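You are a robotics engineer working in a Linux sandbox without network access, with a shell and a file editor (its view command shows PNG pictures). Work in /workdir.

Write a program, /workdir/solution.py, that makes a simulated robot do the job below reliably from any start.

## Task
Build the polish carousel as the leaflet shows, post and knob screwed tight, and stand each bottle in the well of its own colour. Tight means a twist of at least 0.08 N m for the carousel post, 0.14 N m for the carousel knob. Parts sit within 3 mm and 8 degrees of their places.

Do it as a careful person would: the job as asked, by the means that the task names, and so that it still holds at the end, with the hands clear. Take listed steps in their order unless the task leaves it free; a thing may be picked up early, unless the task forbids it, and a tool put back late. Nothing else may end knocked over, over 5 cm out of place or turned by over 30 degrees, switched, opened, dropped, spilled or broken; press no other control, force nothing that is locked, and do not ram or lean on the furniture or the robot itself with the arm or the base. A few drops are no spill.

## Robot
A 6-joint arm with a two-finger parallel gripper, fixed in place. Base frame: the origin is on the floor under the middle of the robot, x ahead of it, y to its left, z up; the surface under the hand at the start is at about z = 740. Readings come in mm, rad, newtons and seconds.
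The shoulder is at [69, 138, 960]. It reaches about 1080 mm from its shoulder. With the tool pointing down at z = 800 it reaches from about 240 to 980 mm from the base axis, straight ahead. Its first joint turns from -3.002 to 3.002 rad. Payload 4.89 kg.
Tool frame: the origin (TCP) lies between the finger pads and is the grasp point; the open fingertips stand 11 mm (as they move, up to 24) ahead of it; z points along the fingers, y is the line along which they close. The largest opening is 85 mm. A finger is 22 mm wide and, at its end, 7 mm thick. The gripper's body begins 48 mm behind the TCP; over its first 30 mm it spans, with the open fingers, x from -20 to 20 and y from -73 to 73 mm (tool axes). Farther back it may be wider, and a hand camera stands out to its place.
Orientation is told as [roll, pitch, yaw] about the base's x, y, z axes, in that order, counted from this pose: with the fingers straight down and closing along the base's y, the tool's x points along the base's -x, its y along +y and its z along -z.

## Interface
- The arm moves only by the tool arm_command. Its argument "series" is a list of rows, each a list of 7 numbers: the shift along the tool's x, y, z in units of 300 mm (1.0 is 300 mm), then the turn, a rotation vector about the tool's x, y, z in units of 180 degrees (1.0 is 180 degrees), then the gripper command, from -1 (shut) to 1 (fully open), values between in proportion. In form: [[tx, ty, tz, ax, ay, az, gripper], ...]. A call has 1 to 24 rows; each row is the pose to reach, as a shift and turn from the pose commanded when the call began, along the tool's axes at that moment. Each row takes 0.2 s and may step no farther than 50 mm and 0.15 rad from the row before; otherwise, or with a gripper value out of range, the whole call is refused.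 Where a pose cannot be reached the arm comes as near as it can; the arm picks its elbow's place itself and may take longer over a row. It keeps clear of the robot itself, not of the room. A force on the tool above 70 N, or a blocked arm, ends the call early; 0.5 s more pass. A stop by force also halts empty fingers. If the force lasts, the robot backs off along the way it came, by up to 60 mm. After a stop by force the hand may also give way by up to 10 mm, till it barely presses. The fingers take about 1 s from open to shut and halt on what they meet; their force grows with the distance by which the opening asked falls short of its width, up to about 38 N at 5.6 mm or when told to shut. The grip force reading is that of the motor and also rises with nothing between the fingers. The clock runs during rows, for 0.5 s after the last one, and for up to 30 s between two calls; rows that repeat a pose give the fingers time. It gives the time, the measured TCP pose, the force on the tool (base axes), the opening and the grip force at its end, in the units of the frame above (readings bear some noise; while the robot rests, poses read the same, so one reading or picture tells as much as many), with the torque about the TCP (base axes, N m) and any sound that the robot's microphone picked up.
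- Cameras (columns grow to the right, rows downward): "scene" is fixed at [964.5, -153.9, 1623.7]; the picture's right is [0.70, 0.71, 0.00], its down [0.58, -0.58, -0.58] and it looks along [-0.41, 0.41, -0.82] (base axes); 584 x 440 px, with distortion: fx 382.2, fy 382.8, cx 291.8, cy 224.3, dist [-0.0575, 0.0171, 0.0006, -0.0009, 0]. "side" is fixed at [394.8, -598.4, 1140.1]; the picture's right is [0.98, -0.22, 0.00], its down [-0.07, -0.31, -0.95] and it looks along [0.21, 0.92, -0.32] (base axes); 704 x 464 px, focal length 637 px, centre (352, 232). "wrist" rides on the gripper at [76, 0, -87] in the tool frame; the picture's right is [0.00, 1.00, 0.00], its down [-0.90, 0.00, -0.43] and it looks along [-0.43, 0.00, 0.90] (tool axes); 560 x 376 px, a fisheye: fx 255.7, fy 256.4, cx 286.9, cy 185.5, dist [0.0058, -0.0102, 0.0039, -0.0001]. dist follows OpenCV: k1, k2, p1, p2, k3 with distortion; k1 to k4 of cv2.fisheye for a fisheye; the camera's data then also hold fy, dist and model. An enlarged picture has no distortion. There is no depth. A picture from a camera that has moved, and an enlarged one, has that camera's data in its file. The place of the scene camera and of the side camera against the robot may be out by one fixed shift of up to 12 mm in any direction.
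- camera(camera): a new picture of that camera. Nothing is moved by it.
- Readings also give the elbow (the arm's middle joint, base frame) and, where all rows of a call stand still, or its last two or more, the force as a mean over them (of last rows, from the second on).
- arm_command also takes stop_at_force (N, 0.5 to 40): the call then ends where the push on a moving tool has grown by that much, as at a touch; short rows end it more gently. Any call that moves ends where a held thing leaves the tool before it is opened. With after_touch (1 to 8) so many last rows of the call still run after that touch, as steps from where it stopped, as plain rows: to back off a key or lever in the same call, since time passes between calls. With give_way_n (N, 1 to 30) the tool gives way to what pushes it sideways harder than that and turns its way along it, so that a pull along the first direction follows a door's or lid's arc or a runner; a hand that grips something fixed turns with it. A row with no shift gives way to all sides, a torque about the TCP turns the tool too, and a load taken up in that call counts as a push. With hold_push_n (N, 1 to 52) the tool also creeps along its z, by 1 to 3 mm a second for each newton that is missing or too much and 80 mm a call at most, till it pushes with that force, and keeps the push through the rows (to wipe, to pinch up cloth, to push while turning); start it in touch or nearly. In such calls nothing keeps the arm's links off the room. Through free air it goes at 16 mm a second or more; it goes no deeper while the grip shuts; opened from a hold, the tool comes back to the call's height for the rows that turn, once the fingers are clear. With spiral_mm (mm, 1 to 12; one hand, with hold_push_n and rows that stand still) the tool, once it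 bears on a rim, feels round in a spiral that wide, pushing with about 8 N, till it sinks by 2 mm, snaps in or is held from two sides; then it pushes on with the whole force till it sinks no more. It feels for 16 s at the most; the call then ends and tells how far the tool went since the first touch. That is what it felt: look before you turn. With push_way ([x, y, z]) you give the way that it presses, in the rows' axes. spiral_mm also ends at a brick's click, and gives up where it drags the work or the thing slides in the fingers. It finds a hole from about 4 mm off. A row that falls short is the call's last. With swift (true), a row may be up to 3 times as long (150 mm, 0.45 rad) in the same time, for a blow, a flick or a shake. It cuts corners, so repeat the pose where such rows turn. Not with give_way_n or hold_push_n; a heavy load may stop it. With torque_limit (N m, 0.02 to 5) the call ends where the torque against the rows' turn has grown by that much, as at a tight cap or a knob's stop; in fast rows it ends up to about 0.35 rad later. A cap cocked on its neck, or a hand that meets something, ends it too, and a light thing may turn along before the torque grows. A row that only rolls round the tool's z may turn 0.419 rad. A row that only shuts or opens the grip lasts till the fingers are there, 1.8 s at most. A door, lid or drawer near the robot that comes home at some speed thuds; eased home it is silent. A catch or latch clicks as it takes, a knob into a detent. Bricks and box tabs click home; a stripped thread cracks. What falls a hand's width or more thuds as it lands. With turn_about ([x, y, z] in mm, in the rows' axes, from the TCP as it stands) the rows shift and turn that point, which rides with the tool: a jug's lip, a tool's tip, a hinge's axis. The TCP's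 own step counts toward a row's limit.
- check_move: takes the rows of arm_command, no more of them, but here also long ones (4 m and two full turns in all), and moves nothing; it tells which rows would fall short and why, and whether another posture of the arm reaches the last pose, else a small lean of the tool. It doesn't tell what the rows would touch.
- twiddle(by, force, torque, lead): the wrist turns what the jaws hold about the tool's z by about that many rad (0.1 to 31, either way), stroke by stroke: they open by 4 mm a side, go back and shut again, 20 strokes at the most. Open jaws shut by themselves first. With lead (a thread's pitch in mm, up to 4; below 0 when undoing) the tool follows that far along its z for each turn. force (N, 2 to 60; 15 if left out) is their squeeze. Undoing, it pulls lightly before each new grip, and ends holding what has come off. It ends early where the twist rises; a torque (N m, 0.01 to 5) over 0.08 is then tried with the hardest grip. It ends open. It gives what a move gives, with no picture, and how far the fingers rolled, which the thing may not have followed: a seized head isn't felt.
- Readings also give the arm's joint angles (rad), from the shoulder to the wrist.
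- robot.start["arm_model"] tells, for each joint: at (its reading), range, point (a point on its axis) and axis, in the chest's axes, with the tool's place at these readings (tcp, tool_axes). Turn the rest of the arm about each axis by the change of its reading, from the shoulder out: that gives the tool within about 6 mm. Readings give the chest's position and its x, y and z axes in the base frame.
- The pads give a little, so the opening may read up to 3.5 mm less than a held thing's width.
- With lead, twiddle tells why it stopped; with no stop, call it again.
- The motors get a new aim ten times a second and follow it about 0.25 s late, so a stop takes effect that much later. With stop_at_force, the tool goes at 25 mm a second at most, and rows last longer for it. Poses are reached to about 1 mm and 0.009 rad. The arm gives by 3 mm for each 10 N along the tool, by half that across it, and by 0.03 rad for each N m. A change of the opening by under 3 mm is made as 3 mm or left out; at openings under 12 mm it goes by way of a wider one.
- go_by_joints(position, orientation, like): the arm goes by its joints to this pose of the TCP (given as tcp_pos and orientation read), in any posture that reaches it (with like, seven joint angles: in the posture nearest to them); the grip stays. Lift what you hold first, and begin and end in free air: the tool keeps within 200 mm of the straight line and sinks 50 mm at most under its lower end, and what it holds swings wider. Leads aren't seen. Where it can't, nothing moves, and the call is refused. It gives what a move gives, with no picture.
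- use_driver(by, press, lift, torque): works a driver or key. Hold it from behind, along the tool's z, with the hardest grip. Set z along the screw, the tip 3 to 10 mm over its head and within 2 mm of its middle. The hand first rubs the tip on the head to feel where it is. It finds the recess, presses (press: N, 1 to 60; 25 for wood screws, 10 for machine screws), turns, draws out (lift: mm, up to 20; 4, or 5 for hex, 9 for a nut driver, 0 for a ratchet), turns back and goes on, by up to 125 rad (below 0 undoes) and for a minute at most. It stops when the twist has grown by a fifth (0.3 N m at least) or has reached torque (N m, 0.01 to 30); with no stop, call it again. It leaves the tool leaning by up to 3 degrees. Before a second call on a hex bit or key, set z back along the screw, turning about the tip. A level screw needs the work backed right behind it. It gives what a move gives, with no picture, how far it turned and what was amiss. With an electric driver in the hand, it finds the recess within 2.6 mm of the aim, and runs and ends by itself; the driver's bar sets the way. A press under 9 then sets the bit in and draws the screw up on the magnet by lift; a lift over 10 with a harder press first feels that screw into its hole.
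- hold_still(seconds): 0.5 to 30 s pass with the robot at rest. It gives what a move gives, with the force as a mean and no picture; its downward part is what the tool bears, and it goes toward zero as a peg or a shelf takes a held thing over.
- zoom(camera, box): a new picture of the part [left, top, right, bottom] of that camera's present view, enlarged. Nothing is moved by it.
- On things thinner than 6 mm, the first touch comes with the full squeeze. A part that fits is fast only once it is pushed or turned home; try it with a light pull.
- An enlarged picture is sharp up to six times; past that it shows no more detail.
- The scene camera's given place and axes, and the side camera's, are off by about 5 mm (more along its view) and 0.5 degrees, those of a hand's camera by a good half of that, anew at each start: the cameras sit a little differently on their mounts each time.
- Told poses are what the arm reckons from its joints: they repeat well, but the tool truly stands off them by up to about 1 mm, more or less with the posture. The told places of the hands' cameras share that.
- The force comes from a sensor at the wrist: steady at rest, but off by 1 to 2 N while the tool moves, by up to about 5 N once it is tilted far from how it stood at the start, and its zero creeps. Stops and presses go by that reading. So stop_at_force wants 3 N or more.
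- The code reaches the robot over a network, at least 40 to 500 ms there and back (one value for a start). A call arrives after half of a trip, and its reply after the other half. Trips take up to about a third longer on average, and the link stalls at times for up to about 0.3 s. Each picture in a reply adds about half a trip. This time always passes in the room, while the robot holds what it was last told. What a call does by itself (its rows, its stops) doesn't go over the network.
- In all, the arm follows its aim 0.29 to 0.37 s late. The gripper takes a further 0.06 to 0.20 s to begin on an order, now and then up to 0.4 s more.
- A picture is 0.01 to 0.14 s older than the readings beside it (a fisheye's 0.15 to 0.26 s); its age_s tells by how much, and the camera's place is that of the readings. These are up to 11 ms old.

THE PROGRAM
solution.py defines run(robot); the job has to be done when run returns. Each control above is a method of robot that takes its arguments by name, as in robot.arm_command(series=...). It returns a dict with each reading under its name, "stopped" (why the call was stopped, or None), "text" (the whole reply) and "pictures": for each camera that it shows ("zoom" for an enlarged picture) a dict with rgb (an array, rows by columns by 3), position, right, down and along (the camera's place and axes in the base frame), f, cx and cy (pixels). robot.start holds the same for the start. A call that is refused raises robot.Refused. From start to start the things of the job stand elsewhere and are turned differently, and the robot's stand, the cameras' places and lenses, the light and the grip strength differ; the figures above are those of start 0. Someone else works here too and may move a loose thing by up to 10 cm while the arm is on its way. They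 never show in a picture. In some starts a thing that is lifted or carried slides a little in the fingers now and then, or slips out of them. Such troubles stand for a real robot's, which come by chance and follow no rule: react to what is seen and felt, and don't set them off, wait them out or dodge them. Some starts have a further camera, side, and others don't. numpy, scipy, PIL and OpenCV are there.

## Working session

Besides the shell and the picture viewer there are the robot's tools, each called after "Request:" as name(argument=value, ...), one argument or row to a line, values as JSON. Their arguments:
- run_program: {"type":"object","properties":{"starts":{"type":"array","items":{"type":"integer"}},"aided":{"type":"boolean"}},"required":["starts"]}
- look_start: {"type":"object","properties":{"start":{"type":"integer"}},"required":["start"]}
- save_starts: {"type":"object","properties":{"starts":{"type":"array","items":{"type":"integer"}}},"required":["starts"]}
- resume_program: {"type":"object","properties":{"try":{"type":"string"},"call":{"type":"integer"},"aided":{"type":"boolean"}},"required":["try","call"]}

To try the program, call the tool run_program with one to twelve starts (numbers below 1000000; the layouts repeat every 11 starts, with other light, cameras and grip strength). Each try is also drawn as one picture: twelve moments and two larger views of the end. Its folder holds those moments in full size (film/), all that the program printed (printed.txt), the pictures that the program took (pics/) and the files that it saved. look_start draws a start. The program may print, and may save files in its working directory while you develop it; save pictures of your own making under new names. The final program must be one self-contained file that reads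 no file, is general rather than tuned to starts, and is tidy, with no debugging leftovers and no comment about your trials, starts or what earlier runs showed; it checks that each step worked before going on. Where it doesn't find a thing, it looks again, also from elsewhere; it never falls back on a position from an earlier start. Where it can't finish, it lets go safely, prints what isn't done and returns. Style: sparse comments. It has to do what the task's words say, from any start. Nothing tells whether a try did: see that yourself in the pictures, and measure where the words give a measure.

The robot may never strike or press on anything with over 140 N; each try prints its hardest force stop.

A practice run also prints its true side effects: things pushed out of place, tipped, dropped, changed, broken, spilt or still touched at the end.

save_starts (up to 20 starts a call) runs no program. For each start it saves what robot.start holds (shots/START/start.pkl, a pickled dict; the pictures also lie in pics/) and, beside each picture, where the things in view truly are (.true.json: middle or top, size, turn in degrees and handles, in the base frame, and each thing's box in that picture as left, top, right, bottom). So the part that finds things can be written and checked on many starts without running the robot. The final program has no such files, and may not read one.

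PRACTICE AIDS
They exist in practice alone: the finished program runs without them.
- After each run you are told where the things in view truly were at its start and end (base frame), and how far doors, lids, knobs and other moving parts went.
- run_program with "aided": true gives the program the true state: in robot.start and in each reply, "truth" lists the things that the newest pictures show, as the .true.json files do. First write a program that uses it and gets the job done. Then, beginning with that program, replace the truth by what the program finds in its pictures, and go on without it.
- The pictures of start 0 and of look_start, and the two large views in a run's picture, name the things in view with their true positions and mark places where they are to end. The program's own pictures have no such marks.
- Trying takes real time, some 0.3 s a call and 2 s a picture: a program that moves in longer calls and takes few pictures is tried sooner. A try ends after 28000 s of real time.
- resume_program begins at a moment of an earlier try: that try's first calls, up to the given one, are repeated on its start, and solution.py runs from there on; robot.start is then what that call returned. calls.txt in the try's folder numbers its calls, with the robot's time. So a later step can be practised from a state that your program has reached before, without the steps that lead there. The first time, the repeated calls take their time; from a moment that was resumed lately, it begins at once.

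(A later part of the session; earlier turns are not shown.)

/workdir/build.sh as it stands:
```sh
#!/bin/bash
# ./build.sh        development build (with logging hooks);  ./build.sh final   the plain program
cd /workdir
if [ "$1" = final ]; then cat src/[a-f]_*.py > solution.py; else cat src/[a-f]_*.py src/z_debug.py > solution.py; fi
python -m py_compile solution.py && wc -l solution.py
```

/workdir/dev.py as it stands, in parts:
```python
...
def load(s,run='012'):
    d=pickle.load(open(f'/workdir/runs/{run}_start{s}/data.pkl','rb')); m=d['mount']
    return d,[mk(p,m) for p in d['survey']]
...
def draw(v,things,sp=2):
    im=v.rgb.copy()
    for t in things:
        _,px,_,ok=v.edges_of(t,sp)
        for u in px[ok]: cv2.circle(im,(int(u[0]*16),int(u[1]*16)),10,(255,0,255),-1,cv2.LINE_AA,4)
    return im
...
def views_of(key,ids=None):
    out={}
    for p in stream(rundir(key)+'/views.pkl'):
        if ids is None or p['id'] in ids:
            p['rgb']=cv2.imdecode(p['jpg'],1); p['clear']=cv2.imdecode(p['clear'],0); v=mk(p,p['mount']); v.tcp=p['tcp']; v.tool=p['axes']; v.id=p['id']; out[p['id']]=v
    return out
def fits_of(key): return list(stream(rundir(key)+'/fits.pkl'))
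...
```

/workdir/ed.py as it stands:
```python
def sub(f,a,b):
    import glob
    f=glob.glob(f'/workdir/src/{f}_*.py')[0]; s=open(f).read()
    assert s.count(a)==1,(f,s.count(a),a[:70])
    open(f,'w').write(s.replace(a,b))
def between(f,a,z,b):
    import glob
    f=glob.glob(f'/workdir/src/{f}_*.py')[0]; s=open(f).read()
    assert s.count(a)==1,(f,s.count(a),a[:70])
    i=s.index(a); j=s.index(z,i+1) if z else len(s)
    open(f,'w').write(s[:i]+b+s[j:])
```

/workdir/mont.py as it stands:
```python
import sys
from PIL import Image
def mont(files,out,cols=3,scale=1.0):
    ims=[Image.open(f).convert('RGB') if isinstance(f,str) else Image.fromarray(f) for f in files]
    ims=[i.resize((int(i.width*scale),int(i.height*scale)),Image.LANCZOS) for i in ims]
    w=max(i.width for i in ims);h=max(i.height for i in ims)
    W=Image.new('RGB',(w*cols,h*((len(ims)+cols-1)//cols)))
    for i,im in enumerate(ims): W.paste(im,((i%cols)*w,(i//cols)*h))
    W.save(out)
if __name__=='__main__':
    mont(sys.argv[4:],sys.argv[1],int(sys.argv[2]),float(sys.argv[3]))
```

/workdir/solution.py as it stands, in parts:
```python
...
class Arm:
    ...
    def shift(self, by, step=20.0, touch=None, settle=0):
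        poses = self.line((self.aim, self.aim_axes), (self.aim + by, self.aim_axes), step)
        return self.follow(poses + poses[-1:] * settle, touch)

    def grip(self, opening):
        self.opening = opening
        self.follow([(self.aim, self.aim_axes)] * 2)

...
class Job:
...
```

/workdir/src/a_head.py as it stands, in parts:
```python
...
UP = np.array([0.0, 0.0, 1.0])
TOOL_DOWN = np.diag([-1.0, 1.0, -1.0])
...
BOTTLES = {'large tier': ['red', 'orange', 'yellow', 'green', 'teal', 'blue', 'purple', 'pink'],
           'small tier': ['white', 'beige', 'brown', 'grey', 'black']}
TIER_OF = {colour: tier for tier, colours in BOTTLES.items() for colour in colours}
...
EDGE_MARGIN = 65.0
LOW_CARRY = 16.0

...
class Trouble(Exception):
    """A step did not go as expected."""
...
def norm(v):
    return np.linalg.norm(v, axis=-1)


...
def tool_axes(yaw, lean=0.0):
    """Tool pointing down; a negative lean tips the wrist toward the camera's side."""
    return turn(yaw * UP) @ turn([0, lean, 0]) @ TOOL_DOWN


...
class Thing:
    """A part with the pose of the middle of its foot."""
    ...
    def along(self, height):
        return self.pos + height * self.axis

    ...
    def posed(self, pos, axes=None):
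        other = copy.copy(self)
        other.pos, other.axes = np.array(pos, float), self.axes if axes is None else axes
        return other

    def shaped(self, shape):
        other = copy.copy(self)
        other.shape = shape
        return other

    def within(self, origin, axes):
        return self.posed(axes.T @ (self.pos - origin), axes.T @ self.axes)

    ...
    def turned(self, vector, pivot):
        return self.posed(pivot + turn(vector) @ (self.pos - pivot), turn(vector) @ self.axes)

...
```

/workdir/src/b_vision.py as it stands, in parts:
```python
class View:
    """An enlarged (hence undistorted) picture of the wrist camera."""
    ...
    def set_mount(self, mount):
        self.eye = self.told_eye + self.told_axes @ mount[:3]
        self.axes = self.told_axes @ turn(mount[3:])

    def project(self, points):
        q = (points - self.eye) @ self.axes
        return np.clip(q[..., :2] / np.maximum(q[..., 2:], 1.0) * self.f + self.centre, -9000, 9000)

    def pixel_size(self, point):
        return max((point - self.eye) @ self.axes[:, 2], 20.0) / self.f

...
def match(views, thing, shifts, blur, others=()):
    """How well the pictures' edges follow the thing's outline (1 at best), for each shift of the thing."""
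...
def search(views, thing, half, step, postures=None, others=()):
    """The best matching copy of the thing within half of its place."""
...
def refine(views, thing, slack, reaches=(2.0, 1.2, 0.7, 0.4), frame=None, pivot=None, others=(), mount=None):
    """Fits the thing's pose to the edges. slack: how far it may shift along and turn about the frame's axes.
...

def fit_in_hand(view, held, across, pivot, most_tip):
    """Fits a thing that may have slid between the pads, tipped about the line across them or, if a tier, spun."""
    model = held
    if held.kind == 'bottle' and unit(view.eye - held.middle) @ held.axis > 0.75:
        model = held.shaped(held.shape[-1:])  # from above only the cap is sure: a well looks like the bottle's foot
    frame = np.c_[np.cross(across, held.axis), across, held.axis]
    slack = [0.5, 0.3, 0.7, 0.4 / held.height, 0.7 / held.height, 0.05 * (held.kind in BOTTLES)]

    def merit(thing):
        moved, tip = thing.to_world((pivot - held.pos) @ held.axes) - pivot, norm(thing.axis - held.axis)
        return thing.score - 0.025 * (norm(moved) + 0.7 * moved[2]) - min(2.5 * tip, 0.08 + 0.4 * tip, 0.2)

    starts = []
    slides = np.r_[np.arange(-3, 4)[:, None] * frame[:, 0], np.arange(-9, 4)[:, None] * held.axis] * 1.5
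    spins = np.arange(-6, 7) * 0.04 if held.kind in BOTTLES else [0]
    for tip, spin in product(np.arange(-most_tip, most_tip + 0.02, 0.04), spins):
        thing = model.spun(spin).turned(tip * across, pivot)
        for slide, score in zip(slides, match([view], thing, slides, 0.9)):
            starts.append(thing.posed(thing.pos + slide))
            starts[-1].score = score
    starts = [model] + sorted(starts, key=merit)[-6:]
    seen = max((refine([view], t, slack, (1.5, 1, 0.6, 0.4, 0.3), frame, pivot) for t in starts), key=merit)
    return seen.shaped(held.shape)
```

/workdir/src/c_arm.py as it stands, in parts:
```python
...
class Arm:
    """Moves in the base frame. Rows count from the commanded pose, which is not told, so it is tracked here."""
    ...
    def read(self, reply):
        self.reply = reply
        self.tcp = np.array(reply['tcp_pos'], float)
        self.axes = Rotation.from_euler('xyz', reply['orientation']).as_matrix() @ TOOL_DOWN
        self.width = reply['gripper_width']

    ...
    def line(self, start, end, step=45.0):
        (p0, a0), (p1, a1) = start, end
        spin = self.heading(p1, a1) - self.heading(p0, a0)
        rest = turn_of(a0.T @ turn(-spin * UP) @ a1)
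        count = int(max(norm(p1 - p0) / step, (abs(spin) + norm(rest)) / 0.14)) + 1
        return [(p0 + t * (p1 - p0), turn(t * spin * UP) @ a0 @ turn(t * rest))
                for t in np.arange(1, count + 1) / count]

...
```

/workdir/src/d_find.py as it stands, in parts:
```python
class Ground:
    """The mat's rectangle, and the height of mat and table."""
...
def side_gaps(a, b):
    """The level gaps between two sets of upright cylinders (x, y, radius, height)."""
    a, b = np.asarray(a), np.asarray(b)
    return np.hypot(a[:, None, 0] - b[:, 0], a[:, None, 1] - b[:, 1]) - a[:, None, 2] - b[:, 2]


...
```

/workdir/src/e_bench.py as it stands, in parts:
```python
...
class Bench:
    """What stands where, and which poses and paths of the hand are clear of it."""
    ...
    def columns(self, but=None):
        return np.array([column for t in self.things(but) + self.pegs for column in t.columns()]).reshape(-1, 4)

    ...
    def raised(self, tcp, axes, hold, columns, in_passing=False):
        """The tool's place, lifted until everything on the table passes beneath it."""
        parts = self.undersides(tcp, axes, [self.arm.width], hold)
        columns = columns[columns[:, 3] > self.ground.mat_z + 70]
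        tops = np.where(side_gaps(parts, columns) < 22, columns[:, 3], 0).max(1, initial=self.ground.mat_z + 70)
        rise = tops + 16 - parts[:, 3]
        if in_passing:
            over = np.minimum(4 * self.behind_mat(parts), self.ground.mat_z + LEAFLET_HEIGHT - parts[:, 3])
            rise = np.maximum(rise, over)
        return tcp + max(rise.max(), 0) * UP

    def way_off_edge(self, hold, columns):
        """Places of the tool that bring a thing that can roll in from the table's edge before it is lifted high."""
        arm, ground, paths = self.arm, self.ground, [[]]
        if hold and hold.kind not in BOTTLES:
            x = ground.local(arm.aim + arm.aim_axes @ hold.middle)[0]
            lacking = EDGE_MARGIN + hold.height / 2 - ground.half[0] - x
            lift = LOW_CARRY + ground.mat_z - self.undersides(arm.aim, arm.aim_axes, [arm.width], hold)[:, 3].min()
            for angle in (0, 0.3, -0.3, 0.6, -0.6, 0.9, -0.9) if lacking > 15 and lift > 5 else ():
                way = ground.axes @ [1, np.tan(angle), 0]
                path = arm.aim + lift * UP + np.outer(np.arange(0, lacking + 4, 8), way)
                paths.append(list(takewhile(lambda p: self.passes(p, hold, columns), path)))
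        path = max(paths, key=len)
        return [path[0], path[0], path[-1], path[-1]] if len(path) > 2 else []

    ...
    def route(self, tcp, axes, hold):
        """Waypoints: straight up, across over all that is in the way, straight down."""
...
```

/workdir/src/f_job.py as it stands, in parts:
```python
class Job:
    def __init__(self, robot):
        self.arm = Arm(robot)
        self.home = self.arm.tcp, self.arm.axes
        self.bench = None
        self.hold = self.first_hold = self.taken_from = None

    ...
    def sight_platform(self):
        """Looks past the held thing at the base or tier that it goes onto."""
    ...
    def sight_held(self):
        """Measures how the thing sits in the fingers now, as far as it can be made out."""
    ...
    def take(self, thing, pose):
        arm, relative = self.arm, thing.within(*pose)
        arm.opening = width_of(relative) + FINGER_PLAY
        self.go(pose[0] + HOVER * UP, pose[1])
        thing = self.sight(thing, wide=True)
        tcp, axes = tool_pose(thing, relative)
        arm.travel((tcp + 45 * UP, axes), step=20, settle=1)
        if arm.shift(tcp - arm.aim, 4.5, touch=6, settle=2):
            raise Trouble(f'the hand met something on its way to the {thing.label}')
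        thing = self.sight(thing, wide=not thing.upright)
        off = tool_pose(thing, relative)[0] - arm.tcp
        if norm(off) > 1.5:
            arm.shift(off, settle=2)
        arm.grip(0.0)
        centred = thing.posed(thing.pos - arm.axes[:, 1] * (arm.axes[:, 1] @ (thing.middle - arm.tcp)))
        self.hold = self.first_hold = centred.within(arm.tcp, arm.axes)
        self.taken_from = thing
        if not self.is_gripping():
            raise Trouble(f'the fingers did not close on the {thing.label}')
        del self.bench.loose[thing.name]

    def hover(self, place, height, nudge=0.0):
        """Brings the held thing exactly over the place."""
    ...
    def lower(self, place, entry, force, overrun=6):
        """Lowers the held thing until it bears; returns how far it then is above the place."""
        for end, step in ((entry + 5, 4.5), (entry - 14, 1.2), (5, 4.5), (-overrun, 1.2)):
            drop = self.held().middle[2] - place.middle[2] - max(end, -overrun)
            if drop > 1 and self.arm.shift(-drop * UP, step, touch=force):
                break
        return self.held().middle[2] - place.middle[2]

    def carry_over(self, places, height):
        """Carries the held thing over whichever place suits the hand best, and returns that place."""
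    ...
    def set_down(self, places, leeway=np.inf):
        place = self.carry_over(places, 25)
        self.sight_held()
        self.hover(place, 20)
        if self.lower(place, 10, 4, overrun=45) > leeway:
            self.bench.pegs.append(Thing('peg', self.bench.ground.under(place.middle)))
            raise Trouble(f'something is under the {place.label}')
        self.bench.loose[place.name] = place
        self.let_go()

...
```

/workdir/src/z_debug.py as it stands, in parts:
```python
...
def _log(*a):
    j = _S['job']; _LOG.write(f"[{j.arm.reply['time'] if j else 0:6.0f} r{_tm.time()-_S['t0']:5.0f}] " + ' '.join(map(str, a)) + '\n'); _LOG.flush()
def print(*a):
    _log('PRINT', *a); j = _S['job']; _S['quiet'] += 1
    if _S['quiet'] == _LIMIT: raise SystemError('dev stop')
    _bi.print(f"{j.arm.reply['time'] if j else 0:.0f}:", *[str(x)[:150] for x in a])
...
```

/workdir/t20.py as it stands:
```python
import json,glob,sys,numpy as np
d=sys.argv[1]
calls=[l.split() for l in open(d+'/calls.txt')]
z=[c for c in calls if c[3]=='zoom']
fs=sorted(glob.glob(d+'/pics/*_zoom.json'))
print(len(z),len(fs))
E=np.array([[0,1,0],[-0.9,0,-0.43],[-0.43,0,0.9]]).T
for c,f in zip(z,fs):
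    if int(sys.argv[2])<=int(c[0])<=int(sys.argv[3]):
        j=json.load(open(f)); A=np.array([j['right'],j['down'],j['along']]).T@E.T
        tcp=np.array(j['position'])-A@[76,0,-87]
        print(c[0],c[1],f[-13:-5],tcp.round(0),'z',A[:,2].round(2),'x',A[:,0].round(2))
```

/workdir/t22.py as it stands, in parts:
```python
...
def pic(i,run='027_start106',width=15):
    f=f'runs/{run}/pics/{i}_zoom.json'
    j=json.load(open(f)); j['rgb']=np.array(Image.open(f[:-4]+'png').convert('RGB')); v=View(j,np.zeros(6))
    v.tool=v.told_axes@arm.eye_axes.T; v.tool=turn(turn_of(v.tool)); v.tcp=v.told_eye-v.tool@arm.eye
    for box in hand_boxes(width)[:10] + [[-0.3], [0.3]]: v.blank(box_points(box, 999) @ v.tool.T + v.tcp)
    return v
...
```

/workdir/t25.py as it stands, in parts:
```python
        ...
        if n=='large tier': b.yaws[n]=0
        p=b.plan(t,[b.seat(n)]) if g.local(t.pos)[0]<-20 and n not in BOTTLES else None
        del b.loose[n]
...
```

View /workdir/pics/v.png

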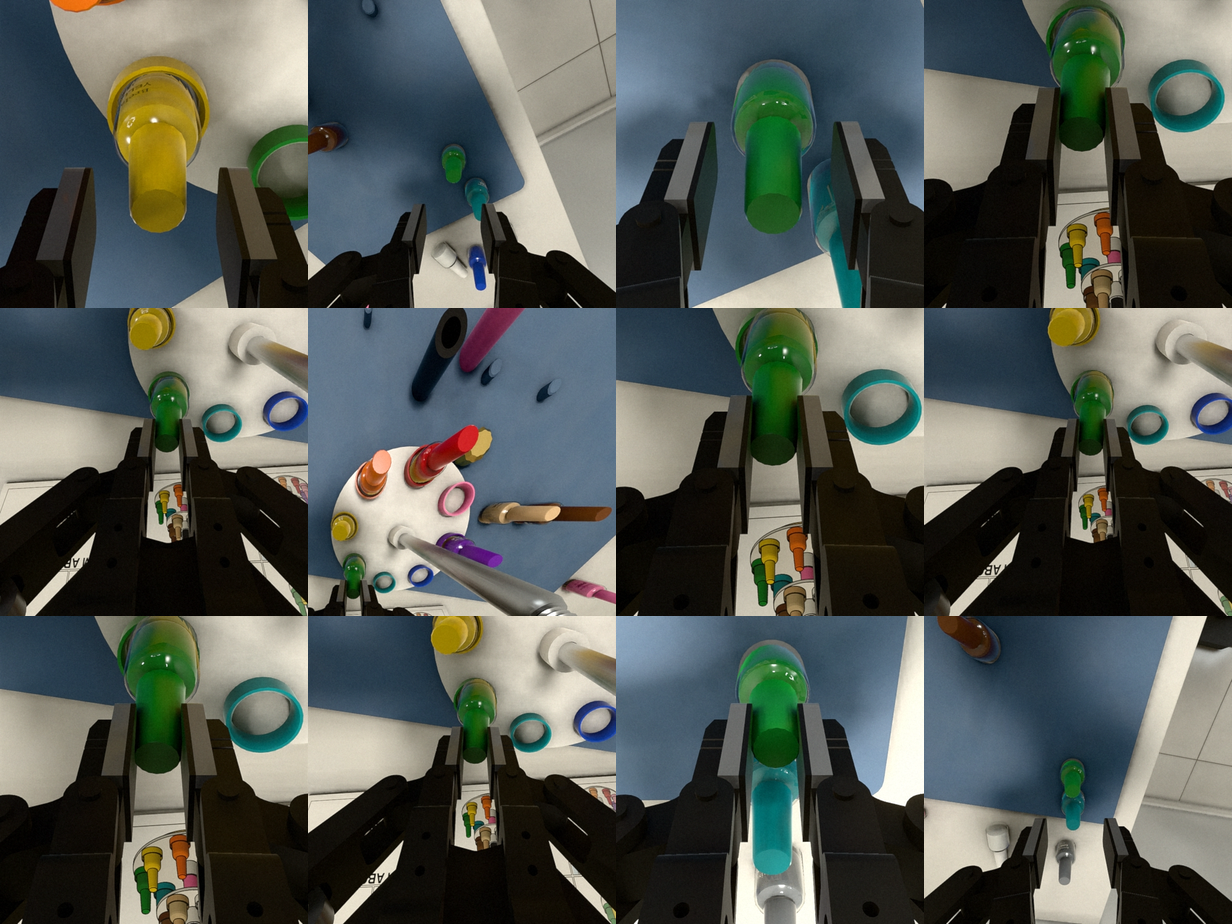

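```bash
cd /workdir && cat > t26.py <<'E'
from t22 import *
def mount_of(run,xy):
    fs=sorted(glob.glob(f'runs/{run}/pics/*_zoom.json'))[:22]; V=[pic(f[-13:-10],run,85) for f in fs]
    p=np.r_[xy,760]; V=[v for v in V if norm(v.project(p)-280)<90 and v.pixel_size(p)<.62]
    m=np.zeros(6); t=Thing('large tier',np.r_[xy,746])
    t=refine(V[:3],t,[5,5,3,0,0,.1],(6,5,4,3,2,1.2,.7,.5),mount=m)
    for v in V: v.set_mount(m)
    t=refine(V,t,[5,5,3,0,0,.1],(2,1.2,.7,.5,.4),mount=m); print(len(V),round(t.score,2),m.round(3)); return m
CASES=[]
for run,xy,ids in (('027_start106',(612,28),(316,203,212,273)),('030_start116',(612,28),(256,185,195,211))):
    m=mount_of(run,xy)
    for i in ids:
        v=pic(i,run,15); v.set_mount(m); v.id=i; CASES.append(v)
pickle.dump([(v.__dict__) for v in CASES],open('cases.pkl','wb'))
ims=[]
for v in CASES:
    held=Thing('green',v.tcp-64*UP); pivot=v.tcp-14*UP; across=v.tool[:,1]; fx=np.cross(across,UP)
    for shape in (held.shape[-1:],held.shape):
        res=[]; sl=np.array([a*fx+b*UP for a in np.arange(-12,12.1,1) for b in np.arange(-27,6,1.5)])
        for tip in np.arange(-.36,.37,.04):
            t=held.shaped(shape).turned(tip*across,pivot); s=match([v],t,sl,.9)
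            for k in np.argsort(-s)[:2]: res.append((s[k],t.posed(t.pos+sl[k])))
        res=[refine([v],t,[1,1,1,.02,.02,0],(1.5,1,.6,.4,.3),None,pivot) for s,t in sorted(res,key=lambda r:-r[0])[:12]]
        res.sort(key=lambda t:-t.score)
        print(v.id,len(shape),' | '.join(f"{t.score:.2f} top {((t.along(69)-v.tcp)@v.tool).round(1)} foot {((t.pos-v.tcp)@v.tool).round(1)}" for t in res[:2]))
    ims.append(draw(v,res[:1])[:400,100:460])
mont(ims,'pics/v.png',4,.9)
E
python t26.py
```

```text
5 0.91 [-1.402 -1.222  3.202 -0.001  0.001 -0.004]
5 0.9 [-0.275  1.734 -1.208 -0.003  0.005  0.002]
316 1 0.68 top [-2.7 -0.4 -0.4] foot [ 0.   0.4 68.5] | 0.67 top [-1.9 -0.4 -2.2] foot [ 1.2  0.4 66.7]
316 4 0.68 top [ 5.8 -0.1 -9.4] foot [17.3  0.8 58.6] | 0.66 top [-4.8 -0.3 -1. ] foot [17.3  0.9 64.3]
203 1 0.54 top [ 3.2 -0.3 -5.3] foot [25.  -0.8 60.1] | 0.54 top [-2.2  0.2 13.1] foot [ 6.5  0.2 81.6]
203 4 0.69 top [ 5.  -0.4  4.2] foot [11.4  0.6 72.9] | 0.65 top [ 7.  -0.1  2.2] foot [10.8  0.1 71.1]
212 1 0.52 top [-4.3  0.2 14.5] foot [ 9.4  0.3 82.1] | 0.52 top [5.3 0.2 2.5] foot [11.   0.2 71.2]
212 4 0.63 top [-5.1  0.4 16. ] foot [ 8.6  0.3 83.7] | 0.61 top [ 2.4 -0.4  7. ] foot [10.8 -0.2 75.5]
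273 1 0.78 top [ 2.5 -0.2  7.1] foot [ 8.   0.6 75.9] | 0.76 top [ 3.4 -0.1  5.7] foot [ 8.6  0.6 74.5]
273 4 0.76 top [ 3.5 -0.4  5.9] foot [ 8.   1.2 74.7] | 0.75 top [ 2.6 -0.5  7.1] foot [ 7.7  1.2 75.9]
256 1 0.58 top [-6.5  0.1  2.5] foot [-0.5 -0.5 71.3] | 0.52 top [-8.  -0.   3.7] foot [ 0.4 -0.6 72.2]
256 4 0.68 top [ 4.2  0.  -9.2] foot [16.  -0.5 58.7] | 0.68 top [ 4.5  0.1 -9.6] foot [16.1 -0.7 58.4]
185 1 0.47 top [-2.5  0.1 17.5] foot [ 8.2  0.8 85.7] | 0.45 top [-6.2  0.4 22.1] foot [ 7.3  1.1 89.8]
185 4 0.65 top [3.3 0.3 6.9] foot [ 8.9  1.1 75.7] | 0.58 top [10.5 -0.3 -9.3] foot [15.8  0.5 59.5]
195 1 0.50 top [-5.7  0.2 17.9] foot [10.7  0.8 84.9] | 0.50 top [-9.   0.3 22.2] foot [ 4.9 -0.  89.8]
195 4 0.55 top [-8.   0.3 20.7] foot [ 3.6  0.8 88.7] | 0.55 top [-8.8  0.4 22.2] foot [ 2.9  0.6 90.2]
211 1 0.73 top [ 1.   0.1 14.6] foot [-1.5 -0.3 83.6] | 0.71 top [ 3.   0.  11.2] foot [-4.3 -1.  79.8]
211 4 0.78 top [ 2.5 -0.  11.6] foot [-3.6 -1.3 80.3] | 0.77 top [ 5.8 -0.   6.9] foot [-2.3 -1.5 75.4]
```

View /workdir/pics/v.png

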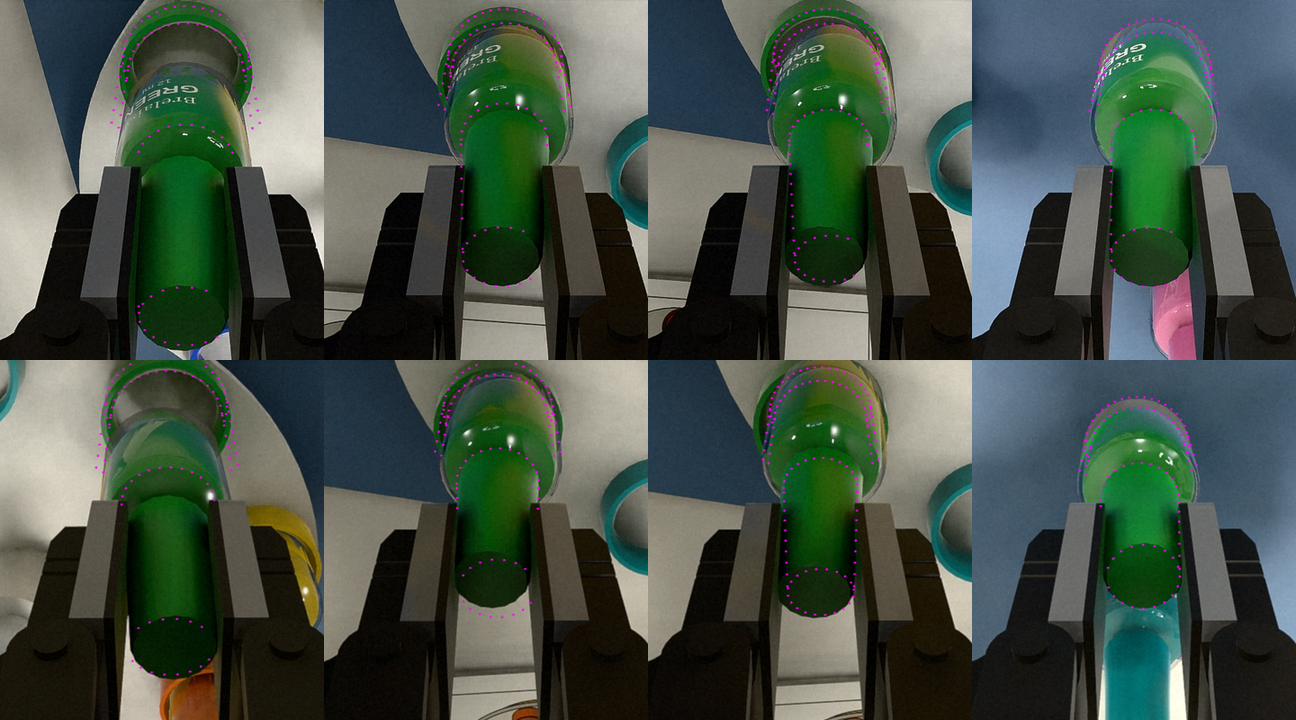

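```bash
cd /workdir && cat > t27.py <<'E'
from dev import *
class R: start=pickle.load(open('shots/100/start.pkl','rb'))
arm=Arm(R)
g=Ground.__new__(Ground); g.centre=np.array([552,295,746.]); g.half=np.array([168,366.]); g.axes=np.eye(3); g.mat_z=746
b=Bench(arm,g); b.centre=np.array([615,290,746.]); b.placed=['base','post','large tier','red','purple','orange','yellow']; b.thread_left={}; b.yaws={'large tier':np.pi}
t=Thing('green',[443,572,746]); ax=lambda x:tool_axes(np.arctan2(-x[1],-x[0]))
arm.aim,arm.aim_axes=np.array([443,571,808.]),ax([-.5,-.86]); arm.width=16; hold=t.within(arm.aim,arm.aim_axes)
way=b.route(np.array([669,234,866.]),ax([-.98,-.18]),hold)
poses=[(arm.aim,arm.aim_axes)]
for w in way: poses+=arm.line(poses[-1],w)
for i,(q,a) in enumerate(poses): print(i,q.round(),'gap to post',round(norm(q[:2]-[615,290])-21.5),'foot over top',round(q[2]-62-935))
E
python t27.py; for r in 027_start105 030_start117; do python t20.py runs/$r 100 450 | grep -B2 -A2 "\[6[67].\. 23.\. 86.\.\]" | head -12; done
```

```text
0 [443. 571. 808.] gap to post 308 foot over top -189
1 [443. 571. 824.] gap to post 308 foot over top -173
2 [443. 571. 824.] gap to post 308 foot over top -173
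3 [483. 571. 824.] gap to post 289 foot over top -173
4 [483. 571. 824.] gap to post 289 foot over top -173
5 [483. 571. 860.] gap to post 289 foot over top -137
6 [483. 571. 895.] gap to post 289 foot over top -102
7 [483. 571. 895.] gap to post 289 foot over top -102
8 [500. 540. 897.] gap to post 254 foot over top -100
9 [517. 510. 898.] gap to post 219 foot over top -99
10 [534. 479. 899.] gap to post 184 foot over top -98
11 [551. 448. 900.] gap to post 150 foot over top -97
12 [568. 418. 919.] gap to post 115 foot over top -78
13 [584. 387. 919.] gap to post 80 foot over top -78
14 [590. 377. 950.] gap to post 69 foot over top -47
15 [596. 367. 982.] gap to post 58 foot over top -15
16 [ 601.  357. 1013.] gap to post 46 foot over top 16
17 [ 618.  326. 1013.] gap to post 15 foot over top 16
18 [ 635.  295. 1013.] gap to post -1 foot over top 16
19 [ 652.  265. 1013.] gap to post 23 foot over top 16
20 [661. 249. 994.] gap to post 40 foot over top -3
21 [669. 234. 975.] gap to post 56 foot over top -22
22 [669. 234. 975.] gap to post 56 foot over top -22
23 [669. 234. 939.] gap to post 56 foot over top -58
24 [669. 234. 902.] gap to post 56 foot over top -95
25 [669. 234. 866.] gap to post 56 foot over top -131
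150 452.0 177_zoom [444. 572. 904.] z [ 0. -0. -1.] x [-0.5  -0.86  0.  ]
153 458.0 181_zoom [443. 572. 809.] z [ 0. -0. -1.] x [-0.5  -0.86  0.  ]
157 468.2 185_zoom [669. 234. 868.] z [-0.01  0.   -1.  ] x [-0.98 -0.17  0.  ]
158 468.9 186_zoom [669. 234. 868.] z [-0.01  0.   -1.  ] x [-0.98 -0.17  0.  ]
165 482.1 194_zoom [670. 235. 915.] z [-0.  0. -1.] x [-0.98 -0.17  0.  ]
167 490.7 196_zoom [441. 624. 904.] z [-0. -0. -1.] x [-0.64 -0.77  0.  ]
292 788.9 330_zoom [431. 563. 903.] z [-0.  0. -1.] x [-0.64 -0.77  0.  ]
295 795.2 333_zoom [430. 563. 808.] z [-0.  0. -1.] x [-0.64 -0.77  0.  ]
299 805.8 337_zoom [670. 234. 866.] z [-0.  0. -1.] x [-0.98 -0.17 -0.  ]
300 806.6 338_zoom [670. 234. 866.] z [-0.  0. -1.] x [-0.98 -0.17 -0.  ]
307 820.4 346_zoom [670. 235. 913.] z [-0.  0. -1.] x [-0.98 -0.17 -0.  ]
309 828.1 348_zoom [495. 618. 903.] z [-0. -0. -1.] x [-0.77 -0.64  0.  ]
```

```bash
cd /workdir && cat > t28.py <<'E'
from t22 import *
src=open('t26.py').read(); exec(src[src.index('def mount_of'):src.index('CASES=')])
run='030_start117'; m=mount_of(run,(612,28)); ims=[]
for i in ('059','099','102'):
    v=pic(i,run,34); ims.append(v.rgb)
for i in (106,112,119,126,132,161,191,197):
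    v=pic(i,run,14); v.set_mount(m)
    held=Thing('post',v.tcp+145*v.tool[:,2],v.tool@TOOL_DOWN); pivot=v.tcp+14*v.tool[:,2]; across=v.tool[:,1]
    t=fit_in_hand(v,held,across,pivot,.36)
    sc=[round(float(match([v],held.turned(a*across,pivot),np.array([x*v.tool[:,0]+z*v.tool[:,2] for x in np.arange(-2,2.1,.5) for z in np.arange(-3,3.1,1)]),.5).max()),2) for a in np.arange(-.1,.11,.02)]
    print(i,f"{t.score:.2f} grip {((t.along(133)-v.tcp)@v.tool).round(1)} foot {((t.pos-v.tcp)@v.tool).round(1)}",sc)
    if i in (106,112,119,126,197): ims.append(draw(v,[t],4))
mont(ims,'pics/v.png',4,.6)
E
python t28.py
```

```text
5 0.93 [ 0.89  -2.15   4.551 -0.004 -0.001  0.003]
106 0.76 grip [-1.4 -0.2 11.9] foot [ -6.7  -0.4 144.8] [0.7, 0.75, 0.75, 0.78, 0.74, 0.66, 0.74, 0.78, 0.77, 0.73, 0.72]
112 0.80 grip [ 0.  -0.1 12.4] foot [  5.1   0.  145.3] [0.72, 0.75, 0.78, 0.8, 0.7, 0.65, 0.73, 0.83, 0.81, 0.75, 0.68]
119 0.76 grip [-0.2 -0.2 13.7] foot [ 10.3  -0.2 146.3] [0.66, 0.67, 0.68, 0.7, 0.65, 0.61, 0.69, 0.79, 0.75, 0.75, 0.66]
126 0.77 grip [-1.5 -0.1 11.9] foot [ -6.8  -0.  144.8] [0.7, 0.73, 0.71, 0.76, 0.71, 0.64, 0.7, 0.79, 0.76, 0.73, 0.7]
132 0.78 grip [-0.  -0.1 12.5] foot [  5.   -0.1 145.4] [0.69, 0.73, 0.74, 0.77, 0.71, 0.67, 0.71, 0.77, 0.8, 0.74, 0.71]
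161 0.67 grip [-1.6 -0.1 11.7] foot [ -6.9  -0.  144.6] [0.56, 0.58, 0.59, 0.67, 0.61, 0.58, 0.63, 0.78, 0.77, 0.67, 0.66]
191 0.77 grip [-0.2 -0.1 15.2] foot [  4.8  -0.1 148.1] [0.68, 0.68, 0.65, 0.66, 0.67, 0.67, 0.7, 0.75, 0.68, 0.69, 0.63]
197 0.80 grip [-0.2 -0.1 15.1] foot [  4.9  -0.1 148. ] [0.71, 0.69, 0.66, 0.67, 0.66, 0.65, 0.66, 0.79, 0.69, 0.65, 0.66]
```

View /workdir/pics/v.png

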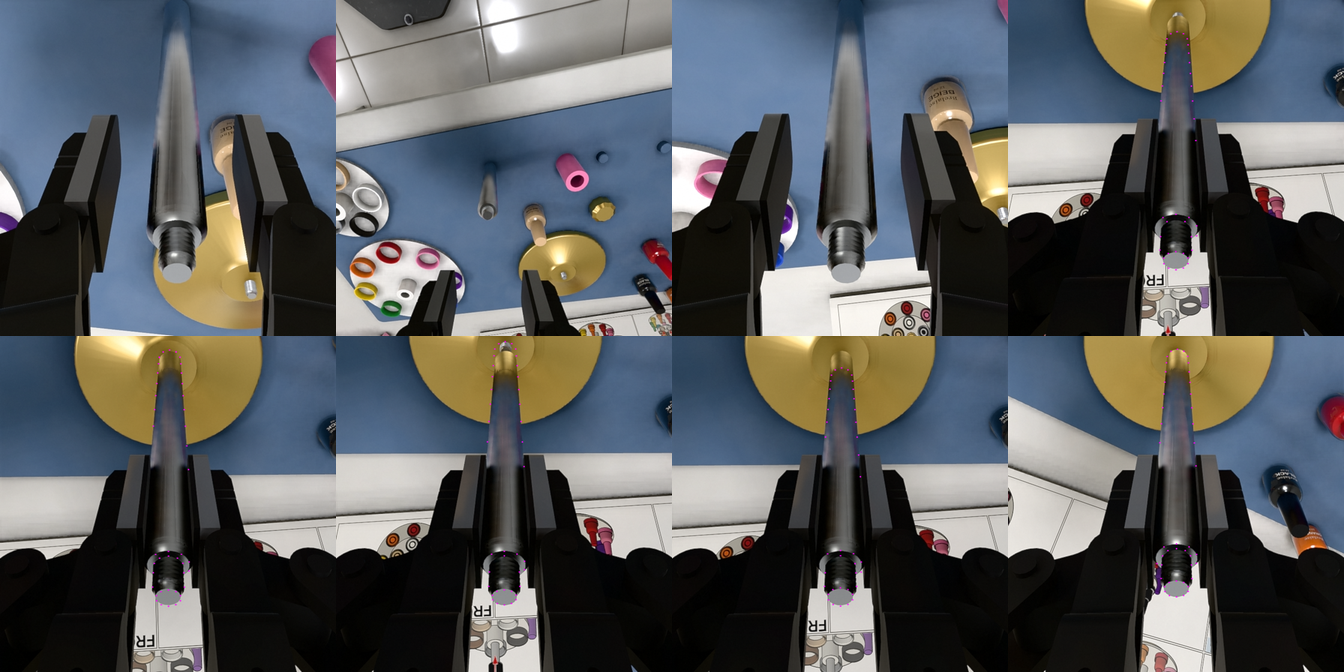

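```bash
cd /workdir && python - <<'E'
import re,glob,numpy as np,collections
c=collections.Counter()
for f in glob.glob('runs/0[12][0-9]_*/log.txt'):
    w0=None
    for l in open(f):
        m=re.search(r'took (.*) width ([\d.]+)',l)
        if m: w0=float(m[2]) if ' ' not in m[1] and m[1] not in('post','knob') else None
        m=re.search(r'held v .* w ([\d.]+) Fz',l)
        if m and w0: c[round(w0-float(m[1]),1)]+=1
print(sorted(c.items()))
E
python - <<'E'
from ed import *
sub('a','LOW_CARRY = 16.0','LOW_CARRY = 20.0')
sub('e','return [path[0], path[0], path[-1], path[-1]] if','return path[:1] * 3 + path[-1:] * 2 if')
sub('e','''        tops = np.where(side_gaps(parts, columns) < 22, columns[:, 3], 0).max(1, initial=self.ground.mat_z + 70)
''','''        tops = columns[:, 3] + 14 * in_passing
        tops = np.where(side_gaps(parts, columns) < 22, tops, 0).max(1, initial=self.ground.mat_z + 70)
''')
sub('f','self.hold = self.first_hold = self.taken_from = None','self.hold = self.first_hold = self.first_width = self.taken_from = None')
sub('f','        self.taken_from = thing\n','        self.first_width, self.taken_from = arm.width, thing\n')
sub('f','''        self.sight_held()
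        self.sight_platform()
''','''        self.sight_held()
        if name in TIER_OF and self.first_width - self.arm.width > 1.1:  # the cap tapers toward its top
            raise Trouble(f'the {self.hold.label} has slid far in the fingers')
        self.sight_platform()
''')
sub('f','''        place = self.carry_over(places, 25)
        self.sight_held()
        self.hover(place, 20)
        if self.lower(place, 10, 4, overrun=45) > leeway:''','''        place = self.carry_over(places, 30)
        self.sight_held()
        self.hover(place, 25)
        if self.lower(place, 19, 4, overrun=45) > leeway:''')
sub('b','np.arange(-9, 4)[:, None] * held.axis','np.arange(-13, 4)[:, None] * held.axis')
E
cat > t29.py <<'E'
from dev import *
for d in pickle.load(open('cases.pkl','rb')):
    v=View.__new__(View); v.__dict__=d
    held=Thing('green',v.tcp-64*UP); pivot=v.tcp-14*UP
    for mt in (.36,1.6):
        t=fit_in_hand(v,held,v.tool[:,1],pivot,mt)
        print(v.id,round(t.score,2),'top',((t.along(69)-v.tcp)@v.tool).round(1),'foot',((t.pos-v.tcp)@v.tool).round(1),end=' | ')
    print()
E
python t29.py; cat t9.py; cat src/y_drop.txt
```

```text
[(0.0, 614), (0.2, 4), (0.3, 18), (0.4, 15), (0.5, 12), (0.6, 3), (0.7, 2)]
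316 0.67 top [ 0.  -0.1 -3.6] foot [ 0.3  0.5 65.4] | 316 0.67 top [ 0.  -0.1 -3.6] foot [ 0.3  0.5 65.4] | 
203 0.42 top [ 0.1 -0.  10.1] foot [ 0.5 -0.3 79.1] | 203 0.42 top [ 0.1 -0.  10.1] foot [ 0.5 -0.3 79.1] | 
212 0.41 top [-0.1 -0.  11.3] foot [ 0.3 -0.2 80.3] | 212 0.41 top [-0.1 -0.  11.3] foot [ 0.3 -0.2 80.3] | 
273 0.6 top [ 0.1 -0.  10.1] foot [ 0.2  0.1 79.1] | 273 0.6 top [ 0.1 -0.  10.1] foot [ 0.2  0.1 79.1] | 
256 0.56 top [-0.  0. -5.] foot [ 0.4 -0.6 64. ] | 256 0.56 top [-0.  0. -5.] foot [ 0.4 -0.6 64. ] | 
185 0.41 top [-0.  -0.  14.5] foot [ 0.   0.3 83.5] | 185 0.41 top [-0.  -0.  14.5] foot [ 0.   0.3 83.5] | 
195 0.2 top [-0. -0. -5.] foot [ 0.3  0.3 64. ] | 195 0.2 top [-0. -0. -5.] foot [ 0.3  0.3 64. ] | 
211 0.66 top [-0.1 -0.  14.3] foot [ 0.3 -0.4 83.3] | 211 0.66 top [-0.1 -0.  14.3] foot [ 0.3 -0.4 83.3] | 
from dev import *
import sys
for key in sys.argv[1:]:
    F=[f for f in fits_of(key) if f[0]=='sight_held']
    V=views_of(key,[f[2][0] for f in F]); last=None; out=[]; t0=time.time()
    for f in F:
        v=V[f[2][0]]; t=Thing(f[1],f[3],f[4])
        if last and last[0]==f[1] and f[2][0]-last[1]<=2: t=t.posed(v.tcp+v.tool@last[2],v.tool@last[3])
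        last=(f[1],f[2][0],v.tool.T@(t.pos-v.tcp),v.tool.T@t.axes)
        s=fit_in_hand(v,t,v.tool[:,1],v.tcp+14*v.tool[:,2]); frame=np.c_[np.cross(v.tool[:,1], t.axis), v.tool[:,1], t.axis]
        d=(s.pos-t.pos)@frame; r=turn_of(s.axes@t.axes.T)@frame
        out.append(f"{f[2][0]} {f[1][:7]} {s.score:.2f} {d[0]:.1f} {d[1]:.1f} s{-d[2]:.1f}"+(f" r{np.round(r,2)}" if abs(r).max()>.015 else ''))
    print(key,round((time.time()-t0)/len(F),1),' | '.join(out))

_LIMIT = 7
_take = Job.take; _dropped = set(); _DROP = {'post': .6, 'pink sleeve': .3, 'black sleeve': .3, **{n: .4 for n in TIER_OF}}
def _take_drop(self, thing, pose):
    _take(self, thing, pose); arm = self.arm
    rng = np.random.default_rng(int(abs(arm.mount[0]) * 1e4) + len(_dropped))
    if thing.name in _DROP and thing.name not in _dropped:
        _dropped.add(thing.name)
        if rng.random() > _DROP[thing.name]: return
        for p in self.bench.way_off_edge(self.hold, self.bench.columns()): arm.shift(p - arm.aim)
        arm.shift(rng.uniform(75, 88) * UP, 45); arm.opening = arm.width + 14
        way = turn(rng.uniform(-.5, .5) * UP) @ unit(at_height(self.bench.centre - arm.tcp, 0))
        _log('TEST DROP', thing.name)
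        try: arm.shift(way * rng.uniform(20, 40), rng.uniform(10, 20))
        except Trouble: pass
        raise Trouble('test drop ' + thing.name)
Job.take = _take_drop
_print = print
def print(*a):
    if 'test drop' not in str(a[0]): _print(*a)
```

```bash
cd /workdir && cat > t30.py <<'E'
from dev import *
import sys,inspect
src=open('src/b_vision.py').read(); a=src.index('def fit_in_hand'); z=src.find('\n\n\ndef ',a)
exec(src[a:z if z>0 else None].replace('def fit_in_hand','def old').replace('arange(-13, 4)','arange(-9, 4)'))
n=0
for d in sorted(glob.glob('runs/02[24]_*')):
    key=d[5:]; F=[f for f in fits_of(key) if f[0]=='sight_held' and f[1] not in BOTTLES]
    V=views_of(key,[f[2][0] for f in F])
    for f in F:
        if f[2][0] not in V: continue
        v=V[f[2][0]]; t=Thing(f[1],f[3],f[4]); args=v,t,v.tool[:,1],v.tcp+14*v.tool[:,2],.36; n+=1
        s=fit_in_hand(*args)
        if norm(s.pos-f[5])>2 and norm(s.pos-old(*args).pos)>1: print(key,f[1],f[2],round(s.score,2),(s.pos-t.pos).round(1),(f[5]-t.pos).round(1))
print(n)
E
(python t30.py > o30.txt &) ; sed -i 's/ if g.local(t.pos)\[0\]<-20 and n not in BOTTLES else None//; s/if t.kind!=.bottle. or w or sp<6/if sp<8/' t25.py; python t25.py; sleep 60; cat o30.txt
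```

```text
0 
10 
9 
8 orange 433-
5 small tier 35-
2 
1 
7 
6 pink 269-
4 
3 
344
```

```bash
cd /workdir && cat > src/y_slide.txt <<'E'

_LIMIT = 12
_take = Job.take; _slid = {'green': 14, 'red': 10, 'blue': 18, 'black': 15, 'white': 17}
def _take_high(self, thing, pose):
    _take(self, thing, pose); arm = self.arm
    if thing.name in _slid and thing.upright:
        d = _slid.pop(thing.name)
        arm.grip(30.0); arm.shift(d * UP, settle=2); arm.grip(0.0); _log('TEST SLIDE', d, arm.width)
Job.take = _take_high
E
./build.sh && cat src/y_slide.txt >> solution.py
```

```text
1598 solution.py
```

Request:
run_program(
  starts=[106,116],
)

```text
start 106: the program ran to its end; ended at 2579 s after 977 calls; force stops 0; side effects: none; picture: runs/031_start106/film.png
truly, at the start (base frame, mm): red lacquer middle [597.0, 427.0, 780.0], turned -115.0 degrees; orange lacquer middle [716.0, 490.0, 780.0], turned -61.0 degrees; yellow lacquer middle [427.0, 728.0, 774.0], turned 7.0 degrees; green lacquer middle [431.0, 564.0, 780.0], turned 1.0 degrees; teal lacquer middle [589.0, 711.0, 774.0], turned -178.0 degrees; blue lacquer middle [651.0, 703.0, 774.0], turned 42.0 degrees; purple lacquer middle [545.0, 493.0, 780.0], turned -160.0 degrees; pink lacquer middle [496.0, 619.0, 780.0], turned 71.0 degrees; large tier middle [612.0, 28.0, 761.0], turned -90.0 degrees; white lacquer middle [652.0, 574.0, 780.0], turned 120.0 degrees; beige lacquer middle [504.0, 253.0, 780.0], turned -76.0 degrees; brown lacquer middle [597.0, 493.0, 780.0], turned -91.0 degrees; grey lacquer middle [492.0, 742.0, 774.0], turned 118.0 degrees; black lacquer middle [675.0, 427.0, 780.0], turned -67.0 degrees; small tier middle [440.0, 2.0, 761.0], turned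 -178.0 degrees; pink sleeve middle [441.0, 298.0, 772.0], turned -120.0 degrees
truly, at the end (base frame, mm): red lacquer middle [537.0, 288.0, 807.0], turned -105.0 degrees; orange lacquer middle [561.0, 234.0, 807.0], turned -50.0 degrees; yellow lacquer middle [616.0, 211.0, 807.0], turned -3.0 degrees; green lacquer middle [672.0, 236.0, 807.0], turned 32.0 degrees; teal lacquer middle [693.0, 291.0, 807.0], turned -178.0 degrees; blue lacquer middle [669.0, 346.0, 807.0], turned -118.0 degrees; purple lacquer middle [614.0, 368.0, 807.0], turned -94.0 degrees; pink lacquer middle [558.0, 344.0, 807.0], turned 41.0 degrees; large tier middle [615.0, 290.0, 783.0], turned -89.0 degrees; white lacquer middle [576.0, 289.0, 889.0], turned -166.0 degrees; beige lacquer middle [604.0, 252.0, 889.0], turned -5.0 degrees; brown lacquer middle [648.0, 268.0, 889.0], turned 48.0 degrees; grey lacquer middle [647.0, 315.0, 889.0], turned 128.0 degrees; black lacquer middle [691.0, 379.0, 761.0], turned 19.0 degrees; small tier middle [615.0, 290.0, 865.0], turned -88.0 degrees; pink sleeve middle [616.0, 290.0, 824.0], turned -149.0 degrees
378: stopped in row 5: the held thing left the tool; the commanded pose is now the measured one
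553: the green bottle has slid far in the fingers
730: the blue bottle has slid far in the fingers
1530: the hand does not get at the black bottle
1802: the white bottle has slid far in the fingers
1927: the hand does not get at the black bottle
2012: the hand does not get at the black bottle
2096: the hand does not get at the black bottle
2178: the hand does not get at the black bottle
2323: the hand does not get at the black bottle
2464: the hand does not get at the black bottle
DEV STOP

start 116: the program ran to its end; ended at 1761 s after 683 calls; force stops 0; side effects: none; picture: runs/031_start116/film.png
truly, at the start (base frame, mm): red lacquer middle [448.0, 380.0, 780.0], turned -94.0 degrees; orange lacquer middle [675.0, 493.0, 780.0], turned -78.0 degrees; yellow lacquer middle [573.0, 550.0, 780.0], turned -4.0 degrees; green lacquer middle [444.0, 572.0, 780.0], turned 178.0 degrees; teal lacquer middle [441.0, 625.0, 780.0], turned -67.0 degrees; blue lacquer middle [493.0, 728.0, 774.0], turned 61.0 degrees; purple lacquer middle [458.0, 455.0, 780.0], turned -75.0 degrees; pink lacquer middle [649.0, 683.0, 774.0], turned -24.0 degrees; large tier middle [612.0, 28.0, 761.0], turned -90.0 degrees; white lacquer middle [532.0, 719.0, 755.0], turned -172.0 degrees; beige lacquer middle [561.0, 427.0, 780.0], turned -50.0 degrees; brown lacquer middle [552.0, 480.0, 780.0], turned 99.0 degrees; grey lacquer middle [437.0, 710.0, 774.0], turned 28.0 degrees; black lacquer middle [651.0, 422.0, 780.0], turned 36.0 degrees; small tier middle [446.0, 40.0, 761.0], turned -90.0 degrees; pink sleeve middle [429.0, 315.0, 772.0], turned 1.0 degrees
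truly, at the end (base frame, mm): red lacquer middle [537.0, 290.0, 807.0], turned -164.0 degrees; orange lacquer middle [559.0, 236.0, 807.0], turned -29.0 degrees; yellow lacquer middle [614.0, 211.0, 807.0], turned -84.0 degrees; green lacquer middle [670.0, 234.0, 807.0], turned -72.0 degrees; teal lacquer middle [693.0, 289.0, 807.0], turned -67.0 degrees; blue lacquer middle [670.0, 345.0, 807.0], turned 31.0 degrees; purple lacquer middle [615.0, 368.0, 807.0], turned -74.0 degrees; pink lacquer middle [561.0, 346.0, 807.0], turned -34.0 degrees; large tier middle [615.0, 290.0, 783.0], turned -91.0 degrees; white lacquer middle [576.0, 291.0, 889.0], turned -97.0 degrees; beige lacquer middle [602.0, 252.0, 889.0], turned -63.0 degrees; brown lacquer middle [648.0, 265.0, 889.0], turned 54.0 degrees; grey lacquer middle [648.0, 313.0, 889.0], turned -162.0 degrees; black lacquer middle [603.0, 327.0, 889.0], turned -84.0 degrees; small tier middle [615.0, 290.0, 865.0], turned -91.0 degrees; pink sleeve middle [615.0, 290.0, 824.0], turned 80.0 degrees
332: the red bottle has slid far in the fingers
576: the green bottle has slid far in the fingers
787: the blue bottle has slid far in the fingers
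1287: the black bottle has slid far in the fingers
1633: stopped in row 5: the held thing left the tool; the commanded pose is now the measured one
1749: the carousel is built, post and knob are tight, and all bottles stand in their wells
```

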